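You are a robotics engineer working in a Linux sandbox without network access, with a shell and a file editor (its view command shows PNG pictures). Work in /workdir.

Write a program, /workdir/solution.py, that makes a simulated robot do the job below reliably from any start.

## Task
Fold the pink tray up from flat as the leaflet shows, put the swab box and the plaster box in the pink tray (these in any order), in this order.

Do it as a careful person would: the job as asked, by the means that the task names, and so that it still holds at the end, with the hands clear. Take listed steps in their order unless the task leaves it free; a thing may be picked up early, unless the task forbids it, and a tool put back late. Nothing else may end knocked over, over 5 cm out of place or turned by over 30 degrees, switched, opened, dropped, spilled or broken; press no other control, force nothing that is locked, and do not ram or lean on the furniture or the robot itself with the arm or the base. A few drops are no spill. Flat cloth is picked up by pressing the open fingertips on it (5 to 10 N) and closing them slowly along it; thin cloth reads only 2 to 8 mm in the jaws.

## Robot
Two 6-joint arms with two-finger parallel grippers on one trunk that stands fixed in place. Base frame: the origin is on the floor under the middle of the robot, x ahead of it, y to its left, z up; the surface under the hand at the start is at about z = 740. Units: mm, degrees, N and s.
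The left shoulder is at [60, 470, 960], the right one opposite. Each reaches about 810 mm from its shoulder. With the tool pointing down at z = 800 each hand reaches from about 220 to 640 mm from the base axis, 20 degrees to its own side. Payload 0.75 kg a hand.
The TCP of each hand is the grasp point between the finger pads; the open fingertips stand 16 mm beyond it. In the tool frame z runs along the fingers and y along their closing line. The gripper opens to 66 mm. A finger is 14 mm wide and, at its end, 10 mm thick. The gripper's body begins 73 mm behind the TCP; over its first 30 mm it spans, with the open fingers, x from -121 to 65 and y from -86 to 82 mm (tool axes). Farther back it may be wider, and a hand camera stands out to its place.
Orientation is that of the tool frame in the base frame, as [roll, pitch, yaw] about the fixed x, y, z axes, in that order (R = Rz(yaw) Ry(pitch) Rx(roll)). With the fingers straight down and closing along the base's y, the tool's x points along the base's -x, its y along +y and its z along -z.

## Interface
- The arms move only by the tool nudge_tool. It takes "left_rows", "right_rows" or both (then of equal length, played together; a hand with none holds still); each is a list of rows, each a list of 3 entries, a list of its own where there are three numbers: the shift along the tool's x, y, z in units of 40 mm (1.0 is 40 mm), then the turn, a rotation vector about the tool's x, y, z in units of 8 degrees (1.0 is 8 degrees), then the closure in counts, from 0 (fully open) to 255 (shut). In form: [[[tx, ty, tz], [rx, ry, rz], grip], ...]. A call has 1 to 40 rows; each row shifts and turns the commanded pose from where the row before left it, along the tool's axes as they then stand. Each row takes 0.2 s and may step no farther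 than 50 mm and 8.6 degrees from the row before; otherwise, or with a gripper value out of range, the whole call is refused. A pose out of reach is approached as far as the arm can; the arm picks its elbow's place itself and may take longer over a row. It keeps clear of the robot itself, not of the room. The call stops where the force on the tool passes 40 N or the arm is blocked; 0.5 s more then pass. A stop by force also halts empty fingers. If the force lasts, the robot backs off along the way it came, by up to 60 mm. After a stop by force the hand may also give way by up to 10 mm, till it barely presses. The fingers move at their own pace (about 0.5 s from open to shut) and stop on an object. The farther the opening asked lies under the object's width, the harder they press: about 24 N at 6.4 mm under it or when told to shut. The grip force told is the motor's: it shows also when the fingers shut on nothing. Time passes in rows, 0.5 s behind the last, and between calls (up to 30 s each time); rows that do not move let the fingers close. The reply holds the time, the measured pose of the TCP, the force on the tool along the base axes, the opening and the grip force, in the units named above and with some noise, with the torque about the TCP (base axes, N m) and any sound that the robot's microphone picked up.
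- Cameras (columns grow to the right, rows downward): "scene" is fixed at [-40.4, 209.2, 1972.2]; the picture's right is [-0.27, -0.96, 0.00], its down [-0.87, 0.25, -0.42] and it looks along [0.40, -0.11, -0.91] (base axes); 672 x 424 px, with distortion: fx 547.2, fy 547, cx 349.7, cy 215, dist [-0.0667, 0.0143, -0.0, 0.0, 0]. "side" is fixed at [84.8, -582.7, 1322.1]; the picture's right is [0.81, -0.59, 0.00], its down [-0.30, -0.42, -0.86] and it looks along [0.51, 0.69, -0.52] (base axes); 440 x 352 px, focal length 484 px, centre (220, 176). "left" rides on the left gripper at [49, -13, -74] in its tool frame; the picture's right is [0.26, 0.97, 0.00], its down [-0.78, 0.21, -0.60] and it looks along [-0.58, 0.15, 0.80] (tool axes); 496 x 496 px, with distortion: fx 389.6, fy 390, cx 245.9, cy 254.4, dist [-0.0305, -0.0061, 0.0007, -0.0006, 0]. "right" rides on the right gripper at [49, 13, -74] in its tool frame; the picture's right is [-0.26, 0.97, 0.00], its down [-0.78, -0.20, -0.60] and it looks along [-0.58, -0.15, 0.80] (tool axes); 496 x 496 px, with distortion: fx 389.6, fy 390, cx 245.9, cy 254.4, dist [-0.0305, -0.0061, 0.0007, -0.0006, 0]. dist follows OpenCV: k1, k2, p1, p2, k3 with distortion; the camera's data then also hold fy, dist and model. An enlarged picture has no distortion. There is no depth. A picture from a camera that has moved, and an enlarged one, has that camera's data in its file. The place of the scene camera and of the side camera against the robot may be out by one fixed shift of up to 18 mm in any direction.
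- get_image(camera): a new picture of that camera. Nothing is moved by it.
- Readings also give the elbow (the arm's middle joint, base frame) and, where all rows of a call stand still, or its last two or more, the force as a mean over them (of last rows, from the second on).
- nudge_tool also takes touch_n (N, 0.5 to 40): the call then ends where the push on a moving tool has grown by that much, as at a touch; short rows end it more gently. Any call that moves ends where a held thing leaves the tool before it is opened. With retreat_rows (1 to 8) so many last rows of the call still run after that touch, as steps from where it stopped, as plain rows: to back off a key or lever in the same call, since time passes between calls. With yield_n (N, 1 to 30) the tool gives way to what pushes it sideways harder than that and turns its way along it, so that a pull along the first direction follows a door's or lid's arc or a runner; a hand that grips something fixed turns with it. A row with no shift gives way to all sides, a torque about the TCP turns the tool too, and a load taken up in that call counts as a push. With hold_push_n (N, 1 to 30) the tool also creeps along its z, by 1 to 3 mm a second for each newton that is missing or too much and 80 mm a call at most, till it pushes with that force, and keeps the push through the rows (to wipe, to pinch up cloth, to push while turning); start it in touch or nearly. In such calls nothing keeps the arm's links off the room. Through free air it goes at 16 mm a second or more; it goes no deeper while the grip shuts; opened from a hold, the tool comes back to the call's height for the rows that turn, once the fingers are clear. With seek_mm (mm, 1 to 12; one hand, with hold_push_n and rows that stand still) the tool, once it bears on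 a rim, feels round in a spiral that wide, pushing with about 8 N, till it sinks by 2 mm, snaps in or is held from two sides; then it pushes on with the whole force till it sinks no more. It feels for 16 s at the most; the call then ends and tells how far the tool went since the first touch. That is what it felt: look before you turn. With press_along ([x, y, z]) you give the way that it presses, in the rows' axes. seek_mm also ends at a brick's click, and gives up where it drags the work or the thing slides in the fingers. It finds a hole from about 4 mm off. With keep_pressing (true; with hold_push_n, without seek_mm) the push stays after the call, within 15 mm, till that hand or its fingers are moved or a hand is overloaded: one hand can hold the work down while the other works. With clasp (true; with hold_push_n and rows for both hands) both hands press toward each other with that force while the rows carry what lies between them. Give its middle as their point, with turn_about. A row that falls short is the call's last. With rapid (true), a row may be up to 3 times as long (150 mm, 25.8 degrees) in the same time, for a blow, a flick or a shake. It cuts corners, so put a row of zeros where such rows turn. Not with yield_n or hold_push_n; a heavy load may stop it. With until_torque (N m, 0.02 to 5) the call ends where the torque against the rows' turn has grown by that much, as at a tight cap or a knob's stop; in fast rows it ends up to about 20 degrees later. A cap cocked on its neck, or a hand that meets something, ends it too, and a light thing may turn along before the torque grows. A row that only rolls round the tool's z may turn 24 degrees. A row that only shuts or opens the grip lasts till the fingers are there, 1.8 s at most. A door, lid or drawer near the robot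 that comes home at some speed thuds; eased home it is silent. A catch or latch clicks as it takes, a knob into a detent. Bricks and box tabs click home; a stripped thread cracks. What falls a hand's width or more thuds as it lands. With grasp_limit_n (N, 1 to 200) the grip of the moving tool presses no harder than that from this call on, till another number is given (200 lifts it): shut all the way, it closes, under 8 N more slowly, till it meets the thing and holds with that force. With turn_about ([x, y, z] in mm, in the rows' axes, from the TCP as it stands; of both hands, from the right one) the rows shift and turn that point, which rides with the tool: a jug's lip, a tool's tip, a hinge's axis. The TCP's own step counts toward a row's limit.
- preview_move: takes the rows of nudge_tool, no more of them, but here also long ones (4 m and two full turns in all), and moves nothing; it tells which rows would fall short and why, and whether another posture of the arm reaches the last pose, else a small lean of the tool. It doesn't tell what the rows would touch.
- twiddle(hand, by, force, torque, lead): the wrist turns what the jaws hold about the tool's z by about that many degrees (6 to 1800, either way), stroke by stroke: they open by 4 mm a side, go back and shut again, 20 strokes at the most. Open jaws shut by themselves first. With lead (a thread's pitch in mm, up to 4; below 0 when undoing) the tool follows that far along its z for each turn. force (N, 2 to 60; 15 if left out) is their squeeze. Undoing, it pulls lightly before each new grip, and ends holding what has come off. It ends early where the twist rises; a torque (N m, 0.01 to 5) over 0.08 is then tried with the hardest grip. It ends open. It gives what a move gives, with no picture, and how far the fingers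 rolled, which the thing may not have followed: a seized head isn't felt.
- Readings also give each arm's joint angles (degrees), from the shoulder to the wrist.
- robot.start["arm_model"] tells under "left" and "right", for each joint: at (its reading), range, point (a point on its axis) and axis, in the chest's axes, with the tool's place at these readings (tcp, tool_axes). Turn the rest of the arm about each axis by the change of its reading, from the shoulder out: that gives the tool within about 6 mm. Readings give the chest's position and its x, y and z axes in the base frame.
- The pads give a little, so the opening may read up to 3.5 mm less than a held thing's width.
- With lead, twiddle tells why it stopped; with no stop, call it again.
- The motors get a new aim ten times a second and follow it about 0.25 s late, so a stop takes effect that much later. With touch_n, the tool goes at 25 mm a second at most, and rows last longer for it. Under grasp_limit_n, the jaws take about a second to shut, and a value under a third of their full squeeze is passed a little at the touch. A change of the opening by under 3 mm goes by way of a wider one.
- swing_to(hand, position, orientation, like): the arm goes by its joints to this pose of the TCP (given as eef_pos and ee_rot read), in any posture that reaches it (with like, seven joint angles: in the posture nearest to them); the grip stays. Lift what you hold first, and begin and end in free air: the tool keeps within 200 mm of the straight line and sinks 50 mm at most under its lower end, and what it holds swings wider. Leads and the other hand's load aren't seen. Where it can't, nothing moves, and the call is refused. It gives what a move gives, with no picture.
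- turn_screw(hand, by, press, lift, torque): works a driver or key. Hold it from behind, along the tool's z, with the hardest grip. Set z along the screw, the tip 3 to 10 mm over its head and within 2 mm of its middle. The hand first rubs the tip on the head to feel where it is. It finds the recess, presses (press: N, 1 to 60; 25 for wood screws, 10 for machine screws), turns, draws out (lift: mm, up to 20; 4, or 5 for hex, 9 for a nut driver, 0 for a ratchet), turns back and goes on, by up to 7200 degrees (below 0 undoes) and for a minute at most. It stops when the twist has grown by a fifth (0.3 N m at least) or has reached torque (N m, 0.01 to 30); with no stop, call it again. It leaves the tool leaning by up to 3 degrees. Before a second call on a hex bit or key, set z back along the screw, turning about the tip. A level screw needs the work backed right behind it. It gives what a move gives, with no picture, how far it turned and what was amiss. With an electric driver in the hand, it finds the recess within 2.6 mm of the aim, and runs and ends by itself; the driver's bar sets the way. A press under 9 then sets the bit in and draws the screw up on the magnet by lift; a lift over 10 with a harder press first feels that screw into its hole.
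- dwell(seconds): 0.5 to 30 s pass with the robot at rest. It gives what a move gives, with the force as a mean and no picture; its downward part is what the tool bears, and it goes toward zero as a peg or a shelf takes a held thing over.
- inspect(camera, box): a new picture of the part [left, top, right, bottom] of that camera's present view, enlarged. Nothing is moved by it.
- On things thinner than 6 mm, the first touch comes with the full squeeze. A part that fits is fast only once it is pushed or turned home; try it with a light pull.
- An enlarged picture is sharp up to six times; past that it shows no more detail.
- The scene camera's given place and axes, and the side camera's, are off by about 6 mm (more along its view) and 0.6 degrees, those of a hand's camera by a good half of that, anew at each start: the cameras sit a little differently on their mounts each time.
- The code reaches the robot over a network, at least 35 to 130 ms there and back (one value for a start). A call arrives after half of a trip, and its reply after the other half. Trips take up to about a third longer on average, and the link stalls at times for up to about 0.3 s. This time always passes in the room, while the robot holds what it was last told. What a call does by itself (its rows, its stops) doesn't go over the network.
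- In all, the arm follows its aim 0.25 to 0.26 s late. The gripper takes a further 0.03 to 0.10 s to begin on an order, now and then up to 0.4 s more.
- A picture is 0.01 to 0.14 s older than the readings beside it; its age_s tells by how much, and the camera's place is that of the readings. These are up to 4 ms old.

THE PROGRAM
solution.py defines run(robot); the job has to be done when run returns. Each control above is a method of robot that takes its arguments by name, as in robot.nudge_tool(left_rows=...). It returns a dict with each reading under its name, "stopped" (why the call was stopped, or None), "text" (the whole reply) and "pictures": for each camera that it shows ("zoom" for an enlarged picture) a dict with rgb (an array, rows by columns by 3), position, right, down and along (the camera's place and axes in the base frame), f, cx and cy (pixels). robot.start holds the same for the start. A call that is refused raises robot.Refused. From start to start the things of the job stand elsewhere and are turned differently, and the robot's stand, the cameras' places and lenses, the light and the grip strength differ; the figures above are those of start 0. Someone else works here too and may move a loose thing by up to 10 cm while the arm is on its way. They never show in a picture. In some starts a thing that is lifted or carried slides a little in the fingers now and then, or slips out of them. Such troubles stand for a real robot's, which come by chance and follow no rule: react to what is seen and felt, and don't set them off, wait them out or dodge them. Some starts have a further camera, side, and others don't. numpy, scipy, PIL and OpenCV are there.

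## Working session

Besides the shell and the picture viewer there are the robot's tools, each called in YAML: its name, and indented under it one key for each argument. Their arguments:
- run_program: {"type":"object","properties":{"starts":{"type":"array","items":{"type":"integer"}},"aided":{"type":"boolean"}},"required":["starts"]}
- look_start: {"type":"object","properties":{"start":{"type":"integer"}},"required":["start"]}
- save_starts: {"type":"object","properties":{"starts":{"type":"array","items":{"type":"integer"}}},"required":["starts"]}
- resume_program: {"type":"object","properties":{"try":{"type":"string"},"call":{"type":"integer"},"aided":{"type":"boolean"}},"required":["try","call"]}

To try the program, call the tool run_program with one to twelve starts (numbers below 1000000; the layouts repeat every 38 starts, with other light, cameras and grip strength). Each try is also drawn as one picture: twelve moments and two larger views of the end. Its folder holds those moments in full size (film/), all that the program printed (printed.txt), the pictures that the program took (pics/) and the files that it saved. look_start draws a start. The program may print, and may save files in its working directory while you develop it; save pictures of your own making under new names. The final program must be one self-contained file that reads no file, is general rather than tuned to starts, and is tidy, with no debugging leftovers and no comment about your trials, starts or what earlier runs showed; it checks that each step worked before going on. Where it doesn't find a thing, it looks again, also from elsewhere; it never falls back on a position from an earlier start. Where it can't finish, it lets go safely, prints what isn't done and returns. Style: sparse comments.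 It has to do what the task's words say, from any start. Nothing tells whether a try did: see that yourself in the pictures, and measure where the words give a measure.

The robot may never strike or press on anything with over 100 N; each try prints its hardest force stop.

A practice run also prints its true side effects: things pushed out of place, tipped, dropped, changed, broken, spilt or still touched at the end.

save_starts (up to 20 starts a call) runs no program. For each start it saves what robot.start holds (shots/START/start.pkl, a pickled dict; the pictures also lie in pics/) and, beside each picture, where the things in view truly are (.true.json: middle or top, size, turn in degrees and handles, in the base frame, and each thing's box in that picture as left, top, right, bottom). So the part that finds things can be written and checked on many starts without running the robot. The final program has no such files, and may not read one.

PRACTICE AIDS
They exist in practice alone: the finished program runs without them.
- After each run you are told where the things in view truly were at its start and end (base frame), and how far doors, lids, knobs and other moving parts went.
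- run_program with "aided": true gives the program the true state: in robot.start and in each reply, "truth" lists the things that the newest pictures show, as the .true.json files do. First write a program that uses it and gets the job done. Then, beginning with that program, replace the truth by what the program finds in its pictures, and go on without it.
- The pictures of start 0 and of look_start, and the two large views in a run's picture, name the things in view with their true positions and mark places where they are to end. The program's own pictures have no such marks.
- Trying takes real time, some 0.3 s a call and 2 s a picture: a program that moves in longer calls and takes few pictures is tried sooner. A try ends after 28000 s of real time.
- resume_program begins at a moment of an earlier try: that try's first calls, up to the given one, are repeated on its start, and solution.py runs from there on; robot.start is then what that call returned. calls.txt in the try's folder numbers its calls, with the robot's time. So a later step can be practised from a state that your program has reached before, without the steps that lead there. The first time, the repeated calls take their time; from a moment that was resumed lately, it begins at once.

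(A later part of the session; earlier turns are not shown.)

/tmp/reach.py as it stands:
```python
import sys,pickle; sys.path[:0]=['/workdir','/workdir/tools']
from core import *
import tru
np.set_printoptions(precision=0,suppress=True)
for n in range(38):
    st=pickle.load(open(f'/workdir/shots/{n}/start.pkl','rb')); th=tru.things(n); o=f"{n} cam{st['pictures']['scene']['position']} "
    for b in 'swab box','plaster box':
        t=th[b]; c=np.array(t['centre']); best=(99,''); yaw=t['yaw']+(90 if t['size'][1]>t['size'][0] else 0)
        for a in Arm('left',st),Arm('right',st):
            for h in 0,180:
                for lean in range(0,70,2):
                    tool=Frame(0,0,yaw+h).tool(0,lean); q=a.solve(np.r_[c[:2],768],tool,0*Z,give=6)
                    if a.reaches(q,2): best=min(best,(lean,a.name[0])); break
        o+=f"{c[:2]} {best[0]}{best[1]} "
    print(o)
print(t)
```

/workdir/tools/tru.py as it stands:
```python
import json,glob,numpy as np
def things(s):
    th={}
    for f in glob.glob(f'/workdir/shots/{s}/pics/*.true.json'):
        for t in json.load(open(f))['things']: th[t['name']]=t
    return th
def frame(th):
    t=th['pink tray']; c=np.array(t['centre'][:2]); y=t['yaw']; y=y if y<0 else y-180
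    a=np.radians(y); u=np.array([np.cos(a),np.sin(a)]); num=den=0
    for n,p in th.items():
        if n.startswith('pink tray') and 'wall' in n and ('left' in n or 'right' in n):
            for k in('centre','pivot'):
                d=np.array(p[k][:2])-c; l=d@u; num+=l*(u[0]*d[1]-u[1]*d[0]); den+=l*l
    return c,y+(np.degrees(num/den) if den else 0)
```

```bash
cd /workdir; cat src/b_see.py
```

```text
# ---------------------------------------------------------------- shapes

CARD, WALL = 1.6, 47.2
HALF_LENGTH, HALF_WIDTH, EAR_HINGE, INSIDE = 90.8, 61., 88.4, 85.
PANELS = np.array([46.9, 4.8, 46.3])
EAR = np.array([(0, 2.5), (0, 45.6), (32.6, 43.6), (57.5, 30), (57.5, 6.3), (53.6, 2.5)])
FLAP = [np.array(half + [(r, -v) for r, v in half[::-1]]) for half in (
    [(0, 62.5), (46.9, 62.5)], [(0, 60), (4.8, 59)],
    [(0, 59), (46.3, 55.7), (46.3, 44), (48.3, 42.5), (48.3, 22.5), (46.3, 21)])]
QUARTER = np.array([(0, 108.2), (89, 108.2), (89, 106.6), (121, 104.6), (145.9, 91), (145.9, 67.3), (142, 63.5),
                    (138.7, 63.5), (138.7, 59), (188.8, 55.7), (188.8, 44.5), (190.8, 42.5), (190.8, 22.5),
                    (188.8, 20.5), (188.8, 0)])
SLOT = np.array([(84.8, 19.7), (84.8, 45.4), (88.5, 45.4), (88.5, 19.7), (84.8, 19.7)])
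OUTLINE = np.concatenate([np.stack([loop[:-1], loop[1:]], 1) for u in SIGNS for v in SIGNS
                          for loop in ((QUARTER * [u, v])[::u * v], (SLOT * [u, v])[::u * v])])
SQUARE = np.array([(1, 1, 0), (1, -1, 0), (-1, -1, 0), (-1, 1, 0)])

# A tray is x, y, yaw and its hinges; ends are -1 (front) and 1 (back), sides -1 (left) and 1 (right).
WALLS = {-1: 3, 1: 4}
EARS = {(-1, -1): 5, (-1, 1): 6, (1, -1): 7, (1, 1): 8}
FLAPS = {-1: [9, 10, 11], 1: [12, 13, 14]}
LEAST = np.r_[[-np.inf] * 3, 0, 0, [-50] * 4, np.zeros(6)]
FLAP_STATES = [(a, 2 * a, 0) for a in range(0, 22, 2)] + [
    (30, 50, 5), (30, 70, 30), (50, 55, 10), (50, 80, 45), (70, 60, 15), (70, 90, 45), (85, 95, 55), (88, 55, 123),
    (50, 40, 65), (30, 130, 30), (90, 88, 92)]

# A box is x, y, yaw and its size as it lies; one that is perched on a wall of the tray counts as a tall one.
BOXES = ('swab box', 'plaster box')
FLAT, TIPPED, PERCHED = (54, 86, 36), [(36, 86, 54), (36, 54, 86)], 70


def tray_shape(tray):
    """The card's faces and the cut edges that may face up."""
    faces, cuts = [SQUARE * [HALF_LENGTH, HALF_WIDTH, 0]], []
    for end in SIGNS:
        a, foot = tray[WALLS[end]], end * HALF_WIDTH * Y
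        up, inward = np.array([0, end * cos(a), sin(a)]), np.array([0, -end * sin(a), cos(a)])
        faces.append(foot + np.array([(-89, 0), (-89, WALL), (89, WALL), (89, 0)]) @ [X, up])
        cuts.append(faces[-1][1:3])
        for side in SIGNS:
            b = tray[EARS[end, side]]
            faces.append(foot + side * EAR_HINGE * X + EAR @ [side * cos(b) * X + sin(b) * inward, up])
            if tray[FLAPS[side]].sum() < 140:
                cuts.append(faces[-1][1:4])
    for side in SIGNS:
        foot = side * HALF_LENGTH * X
        for outline, length, a in zip(FLAP, PANELS, np.cumsum(tray[FLAPS[side]])):
            way = np.array([side * cos(a), 0, sin(a)])
            faces.append(foot + outline @ [way, Y])
            foot = foot + length * way
    frame = Frame(tray)
    return [[frame.world(points + CARD / 2 * Z) for points in part] for part in (faces, cuts)]


def box_shape(box):
    low = Frame(box).world(SQUARE * box[3:] / 2)
    top = low + box[5] * Z
    return [top] + [np.array([low[i - 1], low[i], top[i], top[i - 1]]) for i in range(4)], []


def footprint(box, margin=0):
    grid = np.array(list(itertools.product(np.linspace(-1, 1, 5), np.linspace(-1, 1, 7), [0])))
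    return Frame(box).world(grid * (box[3:] / 2 + margin))


def flap_edge(angles):
    """How far the free edge of a side flap lies out from its foot, and how high."""
    return PANELS @ cos(np.cumsum(angles)), PANELS @ sin(np.cumsum(angles))


# ---------------------------------------------------------------- pictures

WOOD = np.array([.22, -.39], np.float32)
TINTS = {'wood': (0, 0), 'tray': (.11, .43), 'swab box': (-.53, .12), 'plaster box': (.19, -.22),
         'grey': (-.22, .39), 'yellow': (-.08, -.6)}
CELL = 4
MAP = np.stack(np.meshgrid(np.arange(180., 720, CELL), np.arange(-480., 481, CELL), [TABLE], indexing='ij'), 3)[:, :, 0]


def blur(image, sigma):
    return cv2.GaussianBlur(image.astype(np.float32), (0, 0), sigma)


def distance_to(mask):
    return cv2.distanceTransform(np.uint8(mask == 0), cv2.DIST_L2, 3)


class View:
    """A picture, its camera, and how much each pixel looks like each thing (-1 to 1)."""

    def __init__(self, picture, woods, shift=0):
        f, rgb = picture['f'], picture['rgb']
        self.lens = np.array([[f, 0, picture['cx']], [0, picture.get('fy', f), picture['cy']], [0, 0, 1.]])
        if 'dist' in picture:
            rgb = cv2.undistort(rgb, self.lens, np.array(picture['dist'], float))
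        self.place = np.array(picture['position'], float) + shift
        self.axes = Rotation.from_matrix(np.stack([picture[k] for k in ('right', 'down', 'along')], 1)).as_matrix()
        self.scale = f * abs(self.axes[2, 2]) / (self.place[2] - TABLE)
        self.image = blur(rgb, .8) + 3
        tint, light = np.log(self.image[..., ::2] / self.image[..., 1:2]), self.image.mean(2)
        wood, bright = WOOD, 80
        for _ in range(4):
            near = (np.linalg.norm(tint[::4, ::4] - wood, axis=2) < .2) & (light[::4, ::4] > 35)
            if near.sum() > 200:
                wood, bright = np.median(tint[::4, ::4][near], 0), np.median(light[::4, ::4][near])
        woods.append(wood)
        tint, light = tint - np.median(woods, 0), light / bright
        far = np.array([np.hypot(tint[..., 0] - red, tint[..., 1] - blue) for red, blue in TINTS.values()])
        sure = np.clip(light * 6 - 1.8, 0, 1)
        self.like = {name: sure * np.clip(10 * (np.delete(far, i, 0).min(0) - far[i]), -1, 1)
                     for i, name in enumerate(TINTS)}
        white = (tint[..., 1] > .12) & (tint[..., 0] < -.04) & (light > 1.1)
        gap = cv2.getStructuringElement(cv2.MORPH_ELLIPSE, (2 * int(1.5 + 3 * self.scale) + 1,) * 2)
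        for name in BOXES:
            colour = blur(self.like[name], 2 * self.scale) > .6
            self.like[name][white & (distance_to(colour) < 26 * self.scale)] = .4
            self.like[name] = cv2.morphologyEx(self.like[name], cv2.MORPH_CLOSE, gap)
            self.like['tray'][self.like[name] > .35] = 0
        self.strange = (far[0] > .25) | (light < .35)
        grey = rgb.mean(2)
        self.rough = np.minimum(blur(np.abs(blur(grey, .6) - blur(grey, 1.6)), 1.2) / bright / .06, 1)

    def pixels(self, points):
        seen = (points - self.place) @ self.axes @ self.lens.T
        return seen[..., :2] / np.maximum(seen[..., 2:], 1)

    def sample(self, image, points):
        return ndimage.map_coordinates(image, np.moveaxis(self.pixels(points), -1, 0)[::-1], order=0)

    def rays(self, pixels):
        return np.c_[pixels, np.ones(len(pixels))] @ np.linalg.inv(self.lens).T @ self.axes.T

    def on_card(self, pixels):
        rays = self.rays(pixels)
        return self.place + rays * (TABLE + CARD - self.place[2]) / np.minimum(rays[:, 2:], -1e-3)

    def masks(self, shape):
        faces, cuts = ([np.round(self.pixels(points).clip(-9e3, 9e3) * 16).astype(np.int32) for points in part]
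                       for part in shape)
        inside, edges = np.zeros((2, *self.rough.shape), np.uint8)
        for face in faces:
            cv2.fillPoly(inside, [face], 1, shift=4)
        cv2.polylines(edges, cuts, False, 1, shift=4)
        return inside, edges

    def score(self, name, shape):
        inside, edges = self.masks(shape)
        return sum(cv2.mean(image, mask)[0] * cv2.countNonZero(mask) * weight
                   for image, mask, weight in ((self.like[name], inside, 1), (self.rough, edges, 6)))

    def match(self, name, shape):
        """Near 1 where the thing's colour fills a shape and ends with it."""
        away, like = distance_to(self.masks(shape)[0]) / self.scale, self.like[name]
        inside, around = like[away == 0], like[(away > 4) & (away < 20)]
        return (inside.sum() - 2 * (around > .6).sum()) / max(np.abs(inside).sum(), .3 * inside.size, 99)

    def bearing(self, name, box):
        """The direction of the middle of a box's colour, or None."""
        near = distance_to(self.masks(box_shape(box))[0]) < 35 * self.scale
        spots = np.argwhere(ndimage.binary_opening(near & (self.like[name] > .3), iterations=2))
        return unit(self.rays([spots.mean(0)[::-1]])[0]) if len(spots) > 900 * self.scale ** 2 else None

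    def peaks(self, name, height, width):
        """Where on the table a thing's colour lies thickest, best first."""
        heap = blur(self.sample(self.like[name], MAP + height * Z).clip(0), width / CELL)
        for _ in range(3):
            spot = MAP[np.unravel_index(heap.argmax(), heap.shape)]
            heap[np.linalg.norm(MAP - spot, axis=2) < 4 * width] = 0
            yield spot[:2]

    def rim(self):
        """Pixels where card meets wood, and the outward direction at each."""
        card = ndimage.binary_opening(self.like['tray'] > 0, iterations=2)
        loops = cv2.findContours(np.uint8(card), cv2.RETR_LIST, cv2.CHAIN_APPROX_NONE)[0]
        spots = np.concatenate([np.zeros((0, 2), int)] + [loop[::3, 0] for loop in loops if len(loop) > 25])
        spots = spots[((spots > 6) & (spots < np.array(card.shape[::-1]) - 7)).all(1)]
        out = -np.stack(np.gradient(blur(card, 2))[::-1], 2)[spots[:, 1], spots[:, 0]]
        out /= np.linalg.norm(out, axis=1, keepdims=True) + 1e-9
        steps = np.arange(-6, 6.1, .5)
        across = np.moveaxis(spots[:, None] + steps[:, None] * out[:, None], 2, 0)[::-1]
        wood = ndimage.map_coordinates(np.float32(~self.strange), across, order=0)[:, 16:].mean(1) > .45
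        fall = np.maximum(-np.diff(ndimage.map_coordinates(self.image[..., 2], across, order=1)), 0)
        fall = fall ** 2 * (np.abs(np.arange(24) - 3 - fall[:, 3:-5].argmax(1)[:, None]) <= 3)
        offset = fall @ (steps[:-1] + .25) / (fall.sum(1) + 1e-9)
        return (spots + offset[:, None] * out)[wood], out[wood]


class HandView(View):
    def __init__(self, picture, arm):
        super().__init__(picture, arm.woods)
        tcp, tool = arm.read_pose
        self.arm, self.q, self.mount = arm, arm.q, ((self.place - tcp) @ tool, tool.T @ self.axes)
        self.aim(arm.errors)

    def aim(self, errors):
        tcp, tool = self.arm.pose(self.q, errors)
        self.place, self.axes = tcp + tool @ (self.mount[0] + errors[15:18]), tool @ self.mount[1] @ turn(errors[18:])
        return self


def climb(score, guess, reach, scans=()):
    """The best state near a guess; scans give whole ranges to try as well."""
    best = np.array(guess, float)
    top = score(best)

    def attempt(index, values):
        nonlocal best, top
        for value in values:
            trial = best.copy()
            trial[index] = value
            worth = score(trial)
            if worth > top:
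                best, top = trial, worth

    for shrink in 1, .7, .5, .3, .2, .12, .06:
        for index, values in scans if shrink > .4 else ():
            attempt(index, values)
        for index in np.flatnonzero(reach):
            attempt(index, best[index] + np.array([-1, -.4, .4, 1]) * reach[index] * shrink)
    return best


def fit_box(view, name, guesses):
    """How well the best of some guesses at a box can be made to match, and that box."""
    boxes = [climb(lambda box: view.score(name, box_shape(box)), guess, [12, 12, 8, 0, 0, 0],
                   [(2, guess[2] + np.arange(-84, 90, 12))]) for guess in guesses]
    return max(((view.match(name, box_shape(box)), box) for box in boxes), key=lambda fit: fit[0])


# An arm's errors: joint offsets, sag of the joints, shift of its foot, shift and turn of its camera.
DOUBT = np.r_[[1.5] * 6, 1e-3, .12, .2, .5, .5, 1e-3, 15, 15, 4, 3, 3, 3, .4, .4, .4]


def fit_errors(arm, sights, touches):
    """The errors that bring a hand's views of the flat blank onto its outline, or None."""
    along = OUTLINE[:, 1] - OUTLINE[:, 0]
    lengths = np.linalg.norm(along, axis=1)
    along /= lengths[:, None]
    normals = along @ [[0, 1], [-1, 0]]
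    rims = [view.rim() for view, _ in sights]

    def overlap(errors):
        return sum(view.aim(errors).score('tray', tray_shape(tray)) for view, tray in sights)

    def spots(errors, step=0):
        return np.concatenate([Frame(tray).local(view.aim(errors).on_card(pixels + step * out))[:, :2]
                               for (view, tray), (pixels, out) in zip(sights, rims)])

    def misses(errors):
        heights = [tcp[2] + tool[2] @ corner(tool) - TABLE - CARD for tcp, tool in (arm.pose(q, errors) for q in touches)]
        return np.r_[((spots(errors) - OUTLINE[nearest, 0]) * normals[nearest]).sum(1) / pixel, heights]

    errors = arm.errors
    if sum(len(pixels) for pixels, _ in rims) < 100:
        return None
    if not errors.any():
        errors = climb(overlap, errors, np.r_[np.zeros(5), 3, np.zeros(6), 20, 20, np.zeros(7)])
    for width in 30, 20, 14, 10, 7, 5, 3, 2, 1.5, 1, 1, 1:
        seen = spots(errors)
        out = spots(errors, 1) - seen
        size = np.linalg.norm(out, axis=1) + 1e-9
        gaps = seen[:, None] - OUTLINE[:, 0]
        gaps -= np.clip((gaps * along).sum(2), 0, lengths)[..., None] * along
        gaps = np.linalg.norm(gaps, axis=2) + 200 * (out @ normals.T < .3 * size[:, None])
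        nearest = gaps.argmin(1)
        pixel = np.maximum((out * normals[nearest]).sum(1), .3 * size)
        gaps, miss = gaps.min(1) / pixel, misses(errors)
        slopes = np.stack([(misses(errors + step) - miss) * 1e3 for step in np.diag(DOUBT) * 1e-3], 1)
        trusted = slopes.T * np.r_[1 / (1 + (gaps / width) ** 2) ** 2 / (12 * width ** 2), [2] * len(touches)]
        errors = errors - DOUBT * np.linalg.solve(trusted @ slopes + np.eye(len(DOUBT)), trusted @ miss + errors / DOUBT)
    return errors if (gaps < 2).mean() > .35 and np.abs(errors / DOUBT).max() < 6 else None


# ---------------------------------------------------------------- looking

LEVEL = (0, 0, -90)
CALIBRATION = ((0, -5, 0, 70, -30, 150), (-45, 10, -10, 70, -20, 120), (-90, 25, 0, 90, -20, 130),
               (-135, 15, 15, 60, -50, 130), (-180, 25, 0, 60, -40, 110), (-175, 5, -10, 70, 20, 120),
               (-265, 5, -5, 110, 30, 120))


class Eyes:
    """Keeps the places of the tray and the boxes, in the scene camera's frame, and matches the arms to it."""

    def __init__(self, body):
        self.body, self.shift, self.woods = body, np.zeros(3), []
        self.tray, self.locked, self.boxes = np.zeros(15), [], {}
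        self.sights, self.touches = ({arm: [] for arm in body.arms} for _ in range(2))

    def aside(self, arm):
        level = Frame(LEVEL, arm.side)
        spot = level(400, 285, 170)
        if np.linalg.norm(arm.point(q=arm.aim) - spot) > 40:
            arm.rise(110)
            arm.swing(spot, level.tool(-90, 4))

    def park(self):
        for arm in self.body.arms:
            self.aside(arm)
        self.body.move()

    def scene(self):
        self.whole = View(self.body.call('get_image', camera='scene')['pictures']['scene'], self.woods, self.shift)
        return self.whole

    def zoom(self, points):
        spots, size = self.whole.pixels(points), self.whole.rough.shape[::-1]
        low = np.clip(spots.min(0) - 8, 0, np.subtract(size, 40))
        box = np.r_[low, np.clip(spots.max(0) + 8, low + 40, size)].astype(int).tolist()
        return View(self.body.call('inspect', camera='scene', box=box)['pictures']['zoom'], self.woods, self.shift)

    def glance(self, arm):
        return HandView(self.body.call('get_image', camera=arm.name)['pictures'][arm.name], arm)

    def from_hand(self, arm, point, tool):
        for _ in range(20):
            if arm.reaches(arm.solve(point, tool, give=12), 2):
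                break
            point = point + 15 * unit((arm.shoulder - point) * [1, 1, 0])
        arm.swing(point, tool, opening=66)
        arm.wait(1)
        self.body.move()
        return self.glance(arm)

    def peek(self, arm, target, tool, distance=185):
        """A slanting view of a place."""
        arm.rise(110)
        return self.from_hand(arm, np.maximum(target - distance * tool @ arm.gaze, [300, -999, TABLE + 125]), tool)

    def overviews(self):
        yield self.scene()
        for u, arm in itertools.product((60, 230), self.body.arms):
            level = Frame(LEVEL, arm.side)
            view = self.peek(arm, level(u, 500, 0), level.tool(-75), 280)
            self.park()
            yield view

    def zoom_tray(self):
        ends = np.concatenate([SQUARE * [205, 70, 0], SQUARE * [150, 115, 0], SQUARE * [190, 100, 0] + 50 * Z])
        return self.zoom(Frame(self.tray).world(ends))

    def fit_tray(self, scans=(), slant=None):
        view = self.zoom_tray()
        axes = slant and slant.axes

        def score(state):
            if (state[:15] < LEAST).any():
                return -np.inf
            shape = tray_shape(state)
            if not slant:
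                return view.score('tray', shape)
            slant.axes = axes @ turn([*state[15:], 0])
            return view.score('tray', shape) + slant.score('tray', shape)

        # A hinge that lies flat is freed only by the scan after a stroke on it.
        reach = np.r_[6, 6, 2, 6 * (self.tray[3:] != 0), [.4 * bool(slant)] * 2]
        reach[self.locked] = 0
        for index, _ in scans:
            reach[index] = 6
        start = np.r_[self.tray, 0, 0]
        state = climb(score, start, reach, scans)
        if view.match('tray', tray_shape(state)) < .93:
            shifted = climb(score, start, np.r_[35, 35, 10, np.zeros(14)], scans)
            state = max(state, climb(score, shifted, reach, scans), key=score)
        self.tray = state[:15]
        return view.match('tray', tray_shape(self.tray)) > .65

    def find_tray(self, scans=()):
        for view in self.overviews():
            self.tray[:3] = *next(view.peaks('tray', 0, 60)), -90
            self.tray = climb(lambda tray: view.score('tray', tray_shape(tray)), self.tray,
                              np.r_[40, 40, 20, np.zeros(12)], [(2, np.arange(-174, 0, 8))])
            if self.fit_tray(scans):
                return
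        raise Trouble('the tray cannot be made out')

    def follow_tray(self, scans=(), slant=None):
        self.park()
        before = self.tray.copy()
        if not self.fit_tray(scans, slant):
            self.tray = before.copy()
            self.find_tray(scans)
        if np.abs(self.tray - before)[:2].max() > 12:
            self.fit_tray(scans, slant)

    def flap_in_hand(self, arm, angles):
        """The tray, with the flap that this hand is folding, as the hand's own camera sees it."""
        view, tray, reach = self.glance(arm), self.tray.copy(), np.r_[2, 2, np.zeros(13)]
        tray[FLAPS[arm.side]], reach[FLAPS[arm.side]] = angles, (8, 8, 0)
        return climb(lambda tray: view.score('tray', tray_shape(tray)), tray, reach)

    def gauge(self):
        """The blank's known size tells how far off the scene camera really is."""
        view = self.zoom_tray()
        place, ray = view.place, unit(Frame(self.tray).origin - view.place)

        def score(state):
            view.place = place + state[15] * ray
            return view.score('tray', tray_shape(state))

        state = climb(score, np.r_[self.tray, 0], np.r_[3, 3, 1, np.zeros(12), 20])
        self.tray, self.shift = state[:15], self.shift + state[15] * ray

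    def within(self, points, margin=0):
        return (np.abs(Frame(self.tray).local(points)[:, :2]) - margin < [HALF_LENGTH, HALF_WIDTH]).all(1)

    def survey(self):
        """Finds the boxes, and marks in the scene picture whatever else stands about."""
        missing = list(BOXES)
        for view in self.overviews():
            for name in list(missing):
                _, box = fit_box(view, name, [np.r_[spot, 0, FLAT] for spot in view.peaks(name, 30, 18)])
                near = self.zoom(Frame(box).world(SQUARE * 80 + 20 * Z)) if view is self.whole else view
                match, box = fit_box(near, name, [box])
                if match < .85:
                    tipped = fit_box(near, name, [np.r_[box[:3], size] for size in TIPPED])
                    match, box = tipped if tipped[0] > match + .12 else (match, box)
                if match > .45:
                    self.boxes[name] = box
                    missing.remove(name)
            if not missing:
                break
        else:
            raise Trouble(f'the {missing[0]} cannot be found')
        known = sum(self.whole.masks(shape)[0] for shape in (tray_shape(self.tray), *map(box_shape, self.boxes.values())))
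        others = self.whole.strange & (distance_to(known) > 7 * self.whole.scale)
        not_leaflet = np.maximum(self.whole.like['grey'], self.whole.like['tray']) <= 0
        self.clutter = np.uint8(ndimage.binary_opening(others, np.ones((2, 2))))
        self.things = np.uint8(distance_to(ndimage.binary_opening(others & not_leaflet, np.ones((3, 3)))) < 4)

    def boxes_moved(self):
        view = self.scene()
        fits = [(*fit_box(view, name, [box]), box) for name, box in self.boxes.items()]
        return any(match < .4 or np.abs(seen - box)[:2].max() > 6 for match, seen, box in fits)

    def middles(self, names):
        """Where in space the boxes at the tray are, from the scene camera and a hand's slanting view."""
        tray = Frame(self.tray)
        arm = self.body.on(self.whole.place[1] - tray.origin[1])
        slant = self.peek(arm, tray(0, 0, 40), Frame(LEVEL, arm.side).tool(-15), 240)
        self.park()
        views = slant, self.zoom_tray()
        for name in names:
            rays = [view.bearing(name, self.boxes[name]) for view in views]
            if all(ray is not None for ray in rays):
                across = [np.eye(3) - np.outer(ray, ray) for ray in rays]
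                yield name, np.linalg.solve(sum(across), sum(a @ view.place for a, view in zip(across, views)))

    def find_perched(self):
        names = [name for name, box in self.boxes.items() if self.within(footprint(box, -4)).any()]
        for name, middle in self.middles(names) if names else ():
            box = self.boxes[name]
            if middle[2] > TABLE + max(46, box[5] - 2):
                self.boxes[name] = np.r_[middle[:2], box[2:5], PERCHED]

    def cluttered(self, points):
        return self.whole.sample(self.clutter, points) > 0

    def risk(self, point, tool):
        """Grows with how much of the gripper's body, where it is low, seems to stand over other things."""
        body = point + (HAND_BODY - TIP) @ tool.T
        return 6 * int(self.whole.sample(self.things, body[body[:, 2] < TABLE + 150]).sum())

    def calibrate(self, arm, closely):
        before = self.tray.copy()
        tray, level = Frame(before, arm.side), Frame(LEVEL, arm.side)
        if closely:
            views = [self.from_hand(arm, tray(*stance[3:]), tray.tool(*stance[:3])) for stance in CALIBRATION]
        else:
            views = [self.peek(arm, tray(100, 0, 0), level.tool(*stance), 160)
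                     for stance in ((-20, 0, 0), (-90, 15, -5), (-170, 15, 0))]
        self.follow_tray()
        if np.abs(self.tray - before).max() > 3:
            return False
        sights = self.sights[arm] + [(view, (before + self.tray) / 2) for view in views]
        errors = fit_errors(arm, sights, self.touches[arm])
        if errors is not None:
            arm.errors, self.sights[arm] = errors, sights
        return errors is not None
```

```bash
cd /workdir; cat spy.py; cat tools/build.sh; cat tools/flaplift.py; cat tools/pinch.py; ls tools; ls runs | tail -5
```

```text
"""practice harness: log.txt (one line per stroke/look) and calls.log (one line per move)"""
import sys,time,pickle
import numpy as np
N='front wall,back wall,left front ear,right front ear,left back ear,right back ear,left outer wall,left wall top,left inner wall,right outer wall,right wall top,right inner wall'.split(',')
KEYS=('time','left_','right_','chest','left joints','right joints','stops so far')
def f(a,d=0): return '['+' '.join(f'{x:.{d}f}' for x in np.ravel(a))+']'
class Spy:
    def __init__(s,r): s._r=r; s.n=0; s.start=r.start; s.Refused=r.Refused; s.T={}; s.t=0; s.note(r.start)
    def note(s,r):
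        s.now={t['name'].replace('pink tray ','').replace('pink ',''):t for t in r.get('truth',[])}; s.T.update(s.now); s.t=r.get('time',s.t)
    def __getattr__(s,k):
        def g(**kw):
            r=getattr(s._r,k)(**kw); s.n+=1; s.note(r)
            ex=' / '.join(l for l in r['text'].split('\n') if not l.startswith(KEYS))
            if (k=='nudge_tool' and ex) or 'heard' in ex or r['stopped']: print('  TEXT',s.n,ex[:200],r['stopped'])
            return r
        return g
    def pose(s):
        if 'tray' not in s.T: return np.zeros(3)
        t=s.T['tray']; c=np.array(t['centre'][:2]); y=t['yaw']; y=y if y<0 else y-180
        a=np.radians(y); u=np.array([np.cos(a),np.sin(a)]); num=den=0
        for n,p in s.now.items():
            if 'wall' in n and ('left' in n or 'right' in n) and 'pivot' in p and 'tray' in s.now:
                d=np.array(p['pivot'][:2])-c; l=d@u; num+=l*(u[0]*d[1]-u[1]*d[0]); den+=l*l
        return np.r_[c,y+(np.degrees(num/den) if den else 0)]
    def angles(s): return np.array([s.T.get(n,{}).get('now',0) for n in N])
    def box(s,n):
        t=s.T.get(n); return np.r_[t['centre'],t['yaw']%180,t['tilt']] if t else np.zeros(5)
def wrap(g):
    run,Body,Job,Eyes,Frame=(g[k] for k in('run','Body','Job','Eyes','Frame')); S={}
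    def patch(c,name,new):
        old=getattr(c,name); setattr(c,name,lambda *a,**k:new(old,*a,**k))
    def init(old,job,robot): old(job,robot); S['job']=job
    def move(old,body,*h,**k):
        busy=[a for a in body.arms if a.plan]; fr=sys._getframe(2)
        if fr.f_code.co_name=='then': fr=fr.f_back
        try: return old(body,*h,**k)
        finally:
            r=S['r']; T=Frame(S['job'].eyes.tray); A=r.angles()
            if busy:
                S['log'].write(f"{r.n} {fr.f_code.co_name}:{fr.f_lineno} "+' '.join(f"{a.name[0]}{f(T.local(a.point()))} e{f((a.point()-a.point(q=a.aim))@T.axes)} F{f(-a.force@T.axes)} w{a.width:.0f}" for a in busy)+f" | {f(r.pose())} {f(A)}"+''.join(' '+f(r.box(n)) for n in('swab box','plaster box') if n in r.now and S.get('name') in('pack','slide_box'))+'\n')
                S['trace'].append(A)
    def attempt(old,job,stroke,*args):
        S['trace']=[]; S['name']=stroke.__name__; r=S['r']; n=r.n
        ok=old(job,stroke,*args); tr=np.array(S['trace'] or [r.angles()]); ch=np.flatnonzero(np.ptp(tr,axis=0)>9)
        print(f"{n}-{r.n} t{r.t:.0f} {stroke.__name__}",*[a.name if hasattr(a,'name') else f(a) if np.ndim(a)==1 else '' if np.ndim(a) else a if isinstance(a,str) else f'{a:.0f}' for a in args],'FAILED' if ok else '',' '.join(''.join(w[0] for w in N[i].split()).upper()+f'^{tr[:,i].max():.0f}' for i in ch))
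        return ok
    def fit_tray(old,e,*a):
        ok=old(e,*a); r=S['r']; d=e.tray[3:]-r.angles()
        print(f"    see {f(e.tray[:3])} d{f(e.tray[:3]-r.pose(),1)} "+(f"true{f(r.angles())} "+' '.join(f'{i}:{x:+.0f}' for i,x in enumerate(d) if abs(x)>(4 if i>1 else 1.5)) if r.T else f(e.tray[3:]))+f" m{S.get('m',0):.2f}",'' if ok else 'NOMATCH'); return ok
    def match(old,v,*a): S['m']=old(v,*a); S.setdefault('ms',{})[a[0]]=S['m']; return S['m']
    def survey(old,e):
        old(e); r=S['r']; off=(e.tray[:3]-r.pose())[:2]
        print('    boxes',*[f"{f(b)} m{S['ms'][n]:.2f}"+(f" d{f(np.r_[b[:2]-off-r.box(n)[:2],(b[2]-r.box(n)[3]+90)%180-90])} z{r.box(n)[2]:.0f} t{r.box(n)[4]:.0f}" if r.T else '') for n,b in e.boxes.items()])
    def hover(old,h,arm,name,*a):
        b=old(h,arm,name,*a); print(f"    hover d{f((b-h.eyes.boxes[name])[:3],1)} m{S['m']:.2f}"); return b
    def flap(old,e,arm,a):
        t=old(e,arm,a); i=g['FLAPS'][arm.side]; print(f"    FLAP {S['r'].n} {f(t[i])} true {f(S['r'].angles()[np.array(i)-3])} d{f(t[:2]-e.tray[:2],1)}"); return t
    def bench(old,job): old(job); print('bench',f(job.bench),job.lifter.name,'shift',f(job.eyes.shift))
    import os,re
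    m=re.search(r'start(\d+)',os.getcwd()); mode=int(m[1])//38 if m else 0
    def pinch(old,h,arm,tray,hd):
        if mode!=4 or arm.side>0 or S.get('forced'): return old(h,arm,tray,hd)
        S['forced']=1; raise g['Trouble']('FORCED 4')
    def along(old,h,arm,tray,hd,path):
        if mode!=3 or arm.side>0 or S.get('forced') or len(path)<5: return old(h,arm,tray,hd,path)
        S['forced']=1; old(h,arm,tray,hd,path[:-1]); raise g['Trouble']('FORCED 3')
    def lower(old,h,arm,point,tool,*short):
        if mode not in(5,6) or short or S.get('forced'): return old(h,arm,point,tool,*short)
        S['forced']=1; T=Frame(h.eyes.tray); u=np.sign(T.local(point)[0])
        arm.line(arm.point(q=arm.aim)+T.axes@([30*u,-25,0] if mode==5 else [125*u,0,0])); arm.wait(2); arm.line(opening=66); arm.wait(3); h.move(); arm.width=24; raise g['Trouble']('FORCED drop')
    patch(g['Hands'],'pinch_flap',pinch); patch(g['Hands'],'roll_along',along); patch(g['Hands'],'lower',lower)
    def middles(old,e,names):
        for n,m in old(e,names): print('    middle',n,f(m-[0,0,740]),'true',f(S['r'].box(n)),'fit',f(e.boxes[n])); yield n,m
    def moved(old,e):
        m=old(e)
        if m: print('    MOVED',{k:round(v,2) for k,v in S['ms'].items()})
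        return m
    patch(Eyes,'middles',middles); patch(Eyes,'boxes_moved',moved)
    fe=g['fit_errors']
    def fit_errors(arm,sights,touches):
        e=fe(arm,sights,touches); print('  cal',arm.name,len(sights),None if e is None else f"off{f(e[:6],1)} sag{f(e[7:11],2)} bp{f(e[12:15],1)} mp{f(e[15:18],1)}"); return e
    g['fit_errors']=fit_errors
    for c,n,new in((Job,'__init__',init),(Body,'move',move),(Job,'attempt',attempt),(Eyes,'fit_tray',fit_tray),(g['View'],'match',match),(Eyes,'survey',survey),(g['Hands'],'hover',hover),(Job,'choose_bench',bench),(Eyes,'flap_in_hand',flap)): patch(c,n,new)
    def spied(robot):
        out=sys.stdout; sys.stdout=open('log.txt','w',buffering=1); S.update(r=Spy(robot),log=open('calls.log','w',buffering=1),trace=[]); t=time.time()
        try: run(S['r'])
        finally: print(f"END calls {S['r'].n} t{S['r'].t:.0f} real {time.time()-t:.0f} cpu {time.process_time():.0f} clicks {S['job'].body.clicks}"); sys.stdout=out
    spied.S=S
    return spied
#!/bin/bash
# build.sh -> prog.py ; build.sh dev -> solution.py wraps prog with logging ; build.sh final -> solution.py = prog.py
cd /workdir; (cat src/a_core.py; echo; echo; cat src/b_see.py; echo; echo; cat src/c_work.py) > prog.py
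[ "$1" = final ] && cp prog.py solution.py
[ "$1" = dev ] && (cat prog.py; echo; echo "import sys; sys.path.insert(0,'/workdir'); import spy; run=spy.wrap(globals())") > solution.py
true
"""flaplift.py RUNS : state at preload, at 24 deg and at the end of each flap lift"""
import sys,glob,re,numpy as np
rows=[]
for run in sys.argv[1:]:
  for d in sorted(glob.glob(f'/workdir/runs/{run}_start*')):
    C=[l for l in open(d+'/calls.log')]; k=0; seen=set()
    for l in open(d+'/log.txt'):
        m=re.match(r'(\d+)-(\d+) t\d+ lift_flap (\w+) (\d+)',l)
        if not m: continue
        a,b=int(m[1]),int(m[2]); h=m[3][0]; s=1 if h=='r' else -1; first=h not in seen; seen.add(h)
        L=[c for c in C if a<int(c.split()[0])<=b and 'lift_edge' in c]
        if len(L)<5: continue
        def get(c):
            v=re.search(h+r'\[([^]]*)\] e\[([^]]*)\] F\[([^]]*)\]',c); p,e,F=(np.array(x.split(),float) for x in v.groups())
            A=np.array(re.findall(r'\[([^]]*)\]',c.split('|')[1])[1].split(),float); return p,e,F,A
        G=[get(c) for c in L[2:5]]; i=6 if np.ptp([g[3][6:9] for g in G],axis=0).max()>np.ptp([g[3][9:12] for g in G],axis=0).max() else 9
        rows.append((len(seen),not first,d.split('/')[-1].replace('_start','/'),h,m[4],*[f"u{s*p[0]:.0f} z{p[2]:.0f} e{s*e[0]:+.0f},{e[2]:+.0f} F{-s*F[0]:.0f},{F[2]:.0f} {A[i]:.0f}/{A[i+1]:.0f}/{A[i+2]:.0f}".replace('-0','0') for p,e,F,A in G]))
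for r in sorted(rows): print(r[0],'re' if r[1] else '',*r[2:5],'|',' | '.join(r[5:7]),'|',r[7].split()[-1])
"""pinch.py RUNS : the end of each roll and the pinches"""
import sys,glob,re,numpy as np
for run in sys.argv[1:]:
  for d in sorted(glob.glob(f'/workdir/runs/{run}_start*')):
    C=[l for l in open(d+'/calls.log')]; T=open(d+'/log.txt').read(); clicks=[int(x) for x in re.findall(r'TEXT (\d+) .*click',T)]
    for m in re.finditer(r'(\d+)-(\d+) t\d+ roll_flap (\w+)(.*)',T):
        a,b=int(m[1]),int(m[2]); h=m[3][0]; s=1 if h=='r' else -1
        L=[c for c in C if a<int(c.split()[0])<=b and re.search(r'(roll_along|pinch_flap):\d+ '+h,c)]
        k=[i for i,c in enumerate(L) if 'pinch' in c]
        if not k or 'FAILED' in m[4]: continue
        def get(c):
            v=re.search(h+r'\[([^]]*)\] e\[([^]]*)\] F\[([^]]*)\] w(\d+)',c); p,e,F=(np.array(x.split(),float) for x in v.groups()[:3])
            A=np.array(re.findall(r'\[([^]]*)\]',c.split('|')[1])[1].split(),float); return p,e,F,A,v[4],int(c.split()[0])
        i=6 if np.abs(get(L[-1])[3][6:9]-get(L[0])[3][6:9]).max()>20 else 9
        G=[get(c) for c in L[k[0]-1:k[0]+1]]; ck=[c-G[1][5] for c in clicks if a<c<=b]
        print(d.split('/')[-1].replace('_start','/'),h,*[f"u{s*p[0]:.0f} z{p[2]:.0f} F{s*F[0]:.0f},{F[2]:.0f} w{w} {A[i]:.0f}/{A[i+1]:.0f}/{A[i+2]:.0f} |".replace('-0','0') for p,e,F,A,w,n in G],'walls',*G[0][3][:2].astype(int),'click',*ck,'n',len(k))
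backlift.py
brief.py
build.sh
cal1.py
cal2.py
cam.py
clear.py
dry.py
etau.py
flaplift.py
grasps.py
last.sh
lifts.py
like.py
log.sh
logs.sh
mont.py
pinch.py
reach.py
rolls.py
side.sh
sim.py
starts.py
stiff.py
sub.py
tru.py
walllift.py
064_start24
064_start25
064_start26
064_start27
064_start35
```

```bash
cd /workdir; python tools/flaplift.py 064 063 062 | head -90; cat tools/reach.py
```

```text
1  062/10 l 9 | u201 z4 e+0,+2 F12,-1 0/0/0 | u191 z33 e-4,0 F4,1 1/20/18 | 0/4/2
1  062/12 l 9 | u200 z1 e-1,0 F11,-5 0/0/0 | u192 z32 e-3,-1 F5,0 4/15/15 | 0/4/-2
1  062/15 r 9 | u202 z2 e+1,+0 F12,-1 0/0/0 | u191 z34 e-4,+1 F5,0 1/23/15 | 0/5/0
1  062/2 r 9 | u199 z3 e-2,+1 F10,-1 0/0/0 | u192 z33 e-3,-1 F5,2 5/14/13 | 2/6/-2
1  062/28 r 9 | u202 z3 e+0,+1 F11,0 1/0/0 | u194 z32 e-2,-2 F5,1 4/15/15 | 0/7/-2
1  062/29 l 9 | u203 z2 e+2,+0 F13,-3 0/0/0 | u192 z33 e-3,0 F4,1 0/16/24 | 0/1/9
1  062/7 r 9 | u202 z2 e+1,0 F13,-3 0/0/0 | u191 z33 e-4,-1 F4,0 0/23/16 | 0/6/1
1  062/8 r 9 | u202 z3 e+1,+1 F13,-2 0/0/0 | u193 z31 e-2,-2 F5,1 2/18/15 | 21/35/14
1  063/115 r 9 | u201 z2 e0,+1 F13,-3 0/1/0 | u192 z33 e-3,+0 F5,2 5/16/15 | 23/32/15
1  063/128 r 9 | u201 z2 e+0,0 F12,-2 0/0/0 | u194 z32 e-1,-1 F5,2 7/12/12 | 25/27/14
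1  063/157 r 9 | u201 z2 e0,+0 F10,-3 0/0/0 | u193 z33 e-2,-1 F6,1 5/14/14 | 0/5/-2
1  063/16 r 9 | u200 z2 e-1,0 F10,0 0/0/0 | u192 z32 e-3,-1 F4,1 5/14/14 | 21/30/15
1  063/17 l 9 | u201 z2 e0,+1 F12,-1 0/0/0 | u191 z32 e-4,-1 F5,2 0/21/18 | 0/5/2
1  063/18 l 9 | u202 z3 e+1,+1 F11,-1 1/0/0 | u194 z32 e-1,-1 F5,1 4/15/14 | 0/5/-2
1  063/19 l 9 | u202 z1 e+1,+0 F12,-6 0/0/0 | u193 z32 e-3,+0 F5,0 3/19/15 | 22/34/16
1  063/196 r 9 | u199 z1 e-2,0 F11,-3 0/0/0 | u192 z32 e-4,-1 F4,2 7/12/12 | 26/23/14
1  063/20 l 9 | u203 z2 e+2,+0 F14,-5 0/0/0 | u192 z33 e-4,0 F5,0 0/17/25 | 23/18/31
1  063/203 l 9 | u202 z1 e+1,+1 F11,-2 0/0/0 | u192 z32 e-3,-1 F5,1 0/17/22 | 0/1/6
1  063/239 l 9 | u201 z4 e0,+2 F11,-1 1/0/0 | u190 z33 e-5,+0 F4,1 0/24/16 | 0/7/0
1  064/144 l 9 | u203 z2 e+2,+0 F14,-4 0/0/0 | u191 z33 e-4,+0 F4,1 0/15/28 | 21/15/40
1  064/145 l 9 | u205 z3 e+4,+1 F12,-1 1/0/0 | u191 z35 e-5,+2 F4,0 0/15/31 | 22/13/40
1  064/184 l 9 | u201 z2 e-1,+1 F10,-1 1/0/0 | u193 z31 e-3,-1 F4,1 5/14/14 | 21/35/14
1  064/21 r 9 | u200 z2 e-1,+0 F11,-4 0/0/0 | u193 z31 e-2,-1 F5,1 6/13/12 | 23/27/14
1  064/223 l 9 | u200 z2 e-1,+0 F9,-2 0/0/0 | u192 z31 e-4,-2 F5,1 4/15/15 | 21/32/15
1  064/224 l 9 | u199 z3 e-3,+1 F9,-1 0/0/0 | u192 z32 e-4,-2 F4,1 7/12/11 | 22/26/14
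1  064/23 l 9 | u200 z3 e-1,+1 F11,-1 0/0/0 | u192 z34 e-3,+1 F5,1 5/15/15 | 0/5/-2
1  064/24 l 9 | u202 z2 e+1,+1 F12,-2 0/0/0 | u194 z31 e-2,-2 F5,2 3/17/15 | 18/36/15
1  064/25 l 9 | u203 z1 e+2,0 F15,-10 0/0/0 | u193 z30 e-2,-2 F6,0 0/15/23 | 0/0/9
1  064/26 l 9 | u202 z3 e+1,+1 F13,-1 1/0/0 | u192 z33 e-3,-1 F5,1 0/18/21 | 0/5/6
1  064/27 l 9 | u200 z1 e-1,+0 F10,-2 0/0/0 | u193 z31 e-2,-2 F5,2 4/14/14 | 22/30/15
1  064/35 l 9 | u199 z4 e-2,+2 F11,-2 0/0/0 | u192 z32 e-3,-2 F4,1 5/13/12 | 0/2/-2
1 re 062/10 l 7 | u200 z4 e-1,+2 F7,-2 0/5/3 | u191 z32 e-3,-1 F3,2 6/18/14 | 22/31/19
1 re 062/12 l 7 | u202 z1 e+1,0 F7,-6 0/4/-1 | u193 z30 e-1,-3 F3,2 3/21/12 | 22/34/14
1 re 062/15 r 7 | u200 z2 e-1,0 F8,-3 0/5/0 | u192 z31 e-2,-2 F1,2 8/16/9 | 28/23/14
1 re 062/2 r 7 | u201 z2 e+0,+0 F9,-5 2/6/-1 | u190 z31 e-2,-1 F4,1 8/21/10 | 27/34/13
1 re 062/28 r 7 | u202 z2 e+1,+0 F8,-3 0/7/-1 | u192 z31 e-1,-2 F4,1 4/24/11 | 22/36/14
1 re 062/29 l 7 | u202 z2 e+2,+0 F10,-7 0/2/10 | u189 z28 e-2,-4 F2,2 3/14/28 | 24/19/37
1 re 062/7 r 7 | u202 z2 e+1,+0 F10,-6 0/6/1 | u191 z31 e-2,-2 F3,2 5/21/13 | 24/34/16
1 re 063/157 r 7 | u201 z2 e0,+0 F9,-4 0/5/-1 | u193 z30 e-1,-3 F3,2 5/19/9 | 22/33/14
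1 re 063/17 l 7 | u199 z3 e-1,+1 F8,-2 0/6/3 | u191 z30 e-3,-3 F2,3 7/18/12 | 23/28/18
1 re 063/18 l 7 | u199 z2 e-2,+0 F8,-2 0/5/-1 | u193 z30 e-2,-3 F3,2 7/16/8 | 24/27/14
1 re 063/203 l 7 | u203 z1 e+2,+0 F10,-3 0/1/7 | u192 z29 e-1,-3 F4,1 3/16/24 | 24/21/31
1 re 063/239 l 7 | u201 z2 e+0,+1 F10,-2 0/7/1 | u190 z30 e-3,-3 F3,2 3/25/14 | 24/34/16
1 re 064/23 l 7 | u200 z3 e-1,+1 F8,-2 0/6/-1 | u191 z32 e-3,0 F3,2 6/20/10 | 24/31/14
1 re 064/25 l 7 | u204 z1 e+3,+0 F14,-7 0/0/9 | u190 z29 e-3,-2 F3,1 0/16/33 | 24/18/39
1 re 064/26 l 7 | u201 z2 e+1,+0 F9,-5 0/5/6 | u189 z30 e-2,-2 F2,3 5/19/20 | 26/28/25
1 re 064/35 l 7 | u199 z3 e-2,+1 F6,-1 0/2/-1 | u193 z30 e-2,-3 F3,3 8/11/8 | 23/27/14
2  062/10 r 9 | u199 z3 e-1,+1 F11,-4 1/1/0 | u195 z27 e0,-6 F2,3 9/7/7 | 20/28/15
2  062/12 r 9 | u200 z2 e-1,+0 F8,-4 0/0/0 | u195 z28 e+0,-6 F3,2 8/8/7 | 21/28/14
2  062/15 l 9 | u198 z2 e-3,+0 F8,-3 0/0/0 | u194 z25 e-1,-8 F4,1 6/8/8 | 22/26/14
2  062/2 l 9 | u199 z2 e-2,+0 F11,-4 0/0/0 | u194 z29 e-2,-4 F5,1 7/10/10 | 21/28/15
2  062/28 l 9 | u202 z2 e+1,+0 F11,-5 0/0/0 | u197 z27 e+2,-6 F5,2 6/10/10 | 19/32/15
2  062/29 r 9 | u200 z2 e-1,+0 F11,-5 0/0/0 | u195 z27 e+0,-6 F3,2 6/10/9 | 19/32/14
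2  062/7 l 9 | u198 z2 e-3,+0 F10,-3 1/0/0 | u193 z29 e-2,-4 F4,2 8/10/9 | 23/28/14
2  062/8 l 9 | u199 z3 e-2,+0 F9,-2 0/0/0 | u194 z29 e-2,-5 F4,3 8/9/9 | 24/26/14
2  063/115 l 9 | u200 z2 e-1,+0 F13,-6 0/0/0 | u195 z29 e0,-4 F4,1 7/9/9 | 17/36/14
2  063/128 l 9 | u199 z2 e-2,+0 F8,-3 1/0/0 | u193 z29 e-2,-4 F4,2 7/10/10 | 23/27/14
2  063/157 l 9 | u200 z2 e-1,+0 F10,-3 0/0/0 | u195 z29 e0,-4 F5,2 8/10/9 | 22/28/14
2  063/16 l 9 | u198 z2 e-3,+0 F9,-4 0/0/0 | u194 z27 e-2,-6 F3,2 8/8/7 | 19/31/14
2  063/17 r 9 | u198 z2 e-3,+0 F9,-5 0/0/0 | u195 z25 e0,-8 F2,2 8/6/5 | 15/35/15
2  063/18 r 9 | u199 z2 e-2,+0 F11,-5 0/0/0 | u195 z27 e+0,-6 F5,2 8/8/7 | 20/28/14
2  063/19 r 9 | u198 z2 e-3,+0 F11,-6 0/0/0 | u193 z27 e-2,-7 F4,1 6/9/9 | 17/32/14
2  063/196 l 9 | u200 z2 e-1,+0 F10,-5 0/0/0 | u194 z31 e-2,-3 F4,1 8/10/10 | 23/27/14
2  063/20 r 9 | u202 z2 e+1,+0 F11,-2 0/0/0 | u196 z29 e+0,-4 F5,2 5/12/12 | 20/34/14
2  063/203 r 9 | u200 z2 e0,+0 F14,-4 0/0/0 | u194 z30 e-1,-3 F4,2 5/12/12 | 19/34/14
2  063/239 r 9 | u201 z2 e0,+1 F12,-6 0/0/0 | u198 z22 e+3,-11 F3,2 5/7/7 | 13/41/15
2  064/184 r 9 | u200 z2 e0,+0 F12,-8 0/0/0 | u196 z26 e+1,-7 F4,2 7/8/8 | 17/33/14
2  064/21 l 9 | u200 z2 e-1,+0 F12,-6 0/0/0 | u194 z31 e-1,-2 F4,2 8/10/10 | 19/29/14
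2  064/223 r 9 | u199 z2 e-2,+0 F11,-4 0/0/0 | u195 z26 e0,-8 F4,2 7/8/7 | 18/33/14
2  064/224 r 9 | u199 z2 e-2,+0 F11,-5 0/0/0 | u194 z27 e-1,-6 F4,1 6/9/9 | 18/33/14
2  064/23 r 9 | u198 z2 e-3,+0 F10,-3 0/0/0 | u194 z26 e-1,-7 F3,2 8/8/7 | 19/29/15
2  064/24 r 9 | u198 z3 e-3,+0 F10,-3 0/0/0 | u194 z28 e-1,-5 F3,3 10/7/6 | 21/27/14
2  064/25 r 9 | u201 z2 e+0,+0 F12,-2 0/0/0 | u196 z27 e+1,-7 F4,2 7/9/9 | 20/33/14
2  064/26 r 9 | u198 z2 e-3,+0 F10,-5 0/0/0 | u194 z25 e-1,-8 F3,2 6/8/7 | 19/30/14
2  064/27 r 9 | u199 z2 e-2,0 F12,-6 0/0/0 | u195 z26 e0,-7 F4,1 7/8/8 | 18/34/14
2  064/35 r 9 | u199 z2 e-2,0 F9,-3 0/0/0 | u195 z27 e-1,-6 F4,2 8/8/8 | 20/29/14
2 re 063/17 r 7 | u199 z2 e0,+0 F8,-5 1/12/-1 | u192 z23 e+2,-8 F2,2 5/25/6 | 16/47/13
"""joint margins of each stroke over the bench area (ideal arm)"""
import sys,pickle; sys.path[:0]=['/workdir']
import prog; from prog import *
class R: start=pickle.load(open('/workdir/shots/0/start.pkl','rb')); Refused=RuntimeError
body=Body(R); eyes=Eyes(body); H=Hands(body,eyes); rec=[]
def add(self,q,opening=None,push=None):
    self.aim=q; self.opening=self.opening if opening is None else opening; self.push=self.push if push is None else np.array(push,float); self.plan.append((q,self.opening,self.push)); rec.append((self.name,q,sys._getframe(2).f_lineno))
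Arm.add=add
def move(*a,**k):
    for a in body.arms:
        a.plan=[]; a.q=a.aim; a.force=-a.push; a.width=max(a.opening,6)
    return True
eyes.flap_in_hand=lambda arm,a:np.r_[eyes.tray[:9],a,a]
body.move=H.move=move
def trial(tray,f):
    eyes.tray=np.array(tray,float)
    for a in body.arms: a.push=0*Z; l=Frame(LEVEL,a.side); a.aim=a.q=a.solve(l(400,285,170),l.tool(-90,4))
    rec.clear()
    try: f(); eyes.park()
    except Trouble: pass
    m=[(min((q-LOWEST).min(),(HIGHEST-q).min()),n[0],np.minimum(q-LOWEST,HIGHEST-q).argmin(),q,l) for n,q,l in rec]
    return min(m,key=lambda t:t[0])
up=[83,83,-30,-30,-20,-20]; ins=[83,83,90,90,90,90]; z6=[0]*6
def S(y):
    L=body.on(-y); d={}
    for e in SIGNS:
        d[f'lift_wall{e}']=(z6+z6,lambda e=e:H.lift_wall(L,e,8)); d[f'fold_wall{e}']=([30,30,0,0,0,0]+z6,lambda e=e:H.fold_wall(L,e))
    for s in SIGNS:
        a=body.on(s)
        for e in SIGNS: d[f'ear{s}{e}']=(up+z6,lambda a=a,e=e:H.fold_ear(a,e,175))
        d[f'lift_flap{s}']=(ins+z6,lambda a=a:H.lift_flap(a,9)); d[f'roll{s}']=(ins+[7,12,0]*2,lambda a=a:H.roll_flap(a))
        d[f'open{s}']=(ins+[51,36,67]*2,lambda a=a:H.close_flap(a))
        d[f'seat{s}']=(ins+[90,86,94]*2,lambda a=a:H.seat_tabs(a,86,0,14))
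    d['straighten']=(ins+z6,lambda:H.straighten(L))
    return d
if __name__=='__main__':
    for k in S(1):
        if sys.argv[1:] and not any(k.startswith(w) for w in sys.argv[1:]): continue
        row=[]
        for y in(-100,-70,-10,10,70,100):
            st,f=S(y)[k]
            m=min((trial([x,y,yaw]+st,f)+(x,yaw) for x in(376,412) for yaw in(-96,-84)),key=lambda t:t[0])
            row.append(f'{y}:{m[0]:.0f}'+(f'({m[1]}{m[2]}={m[3][m[2]]:.0f} L{m[4]} x{m[5]} {m[6]})' if m[0]<1.9 else ''))
        print(k,*row)
```

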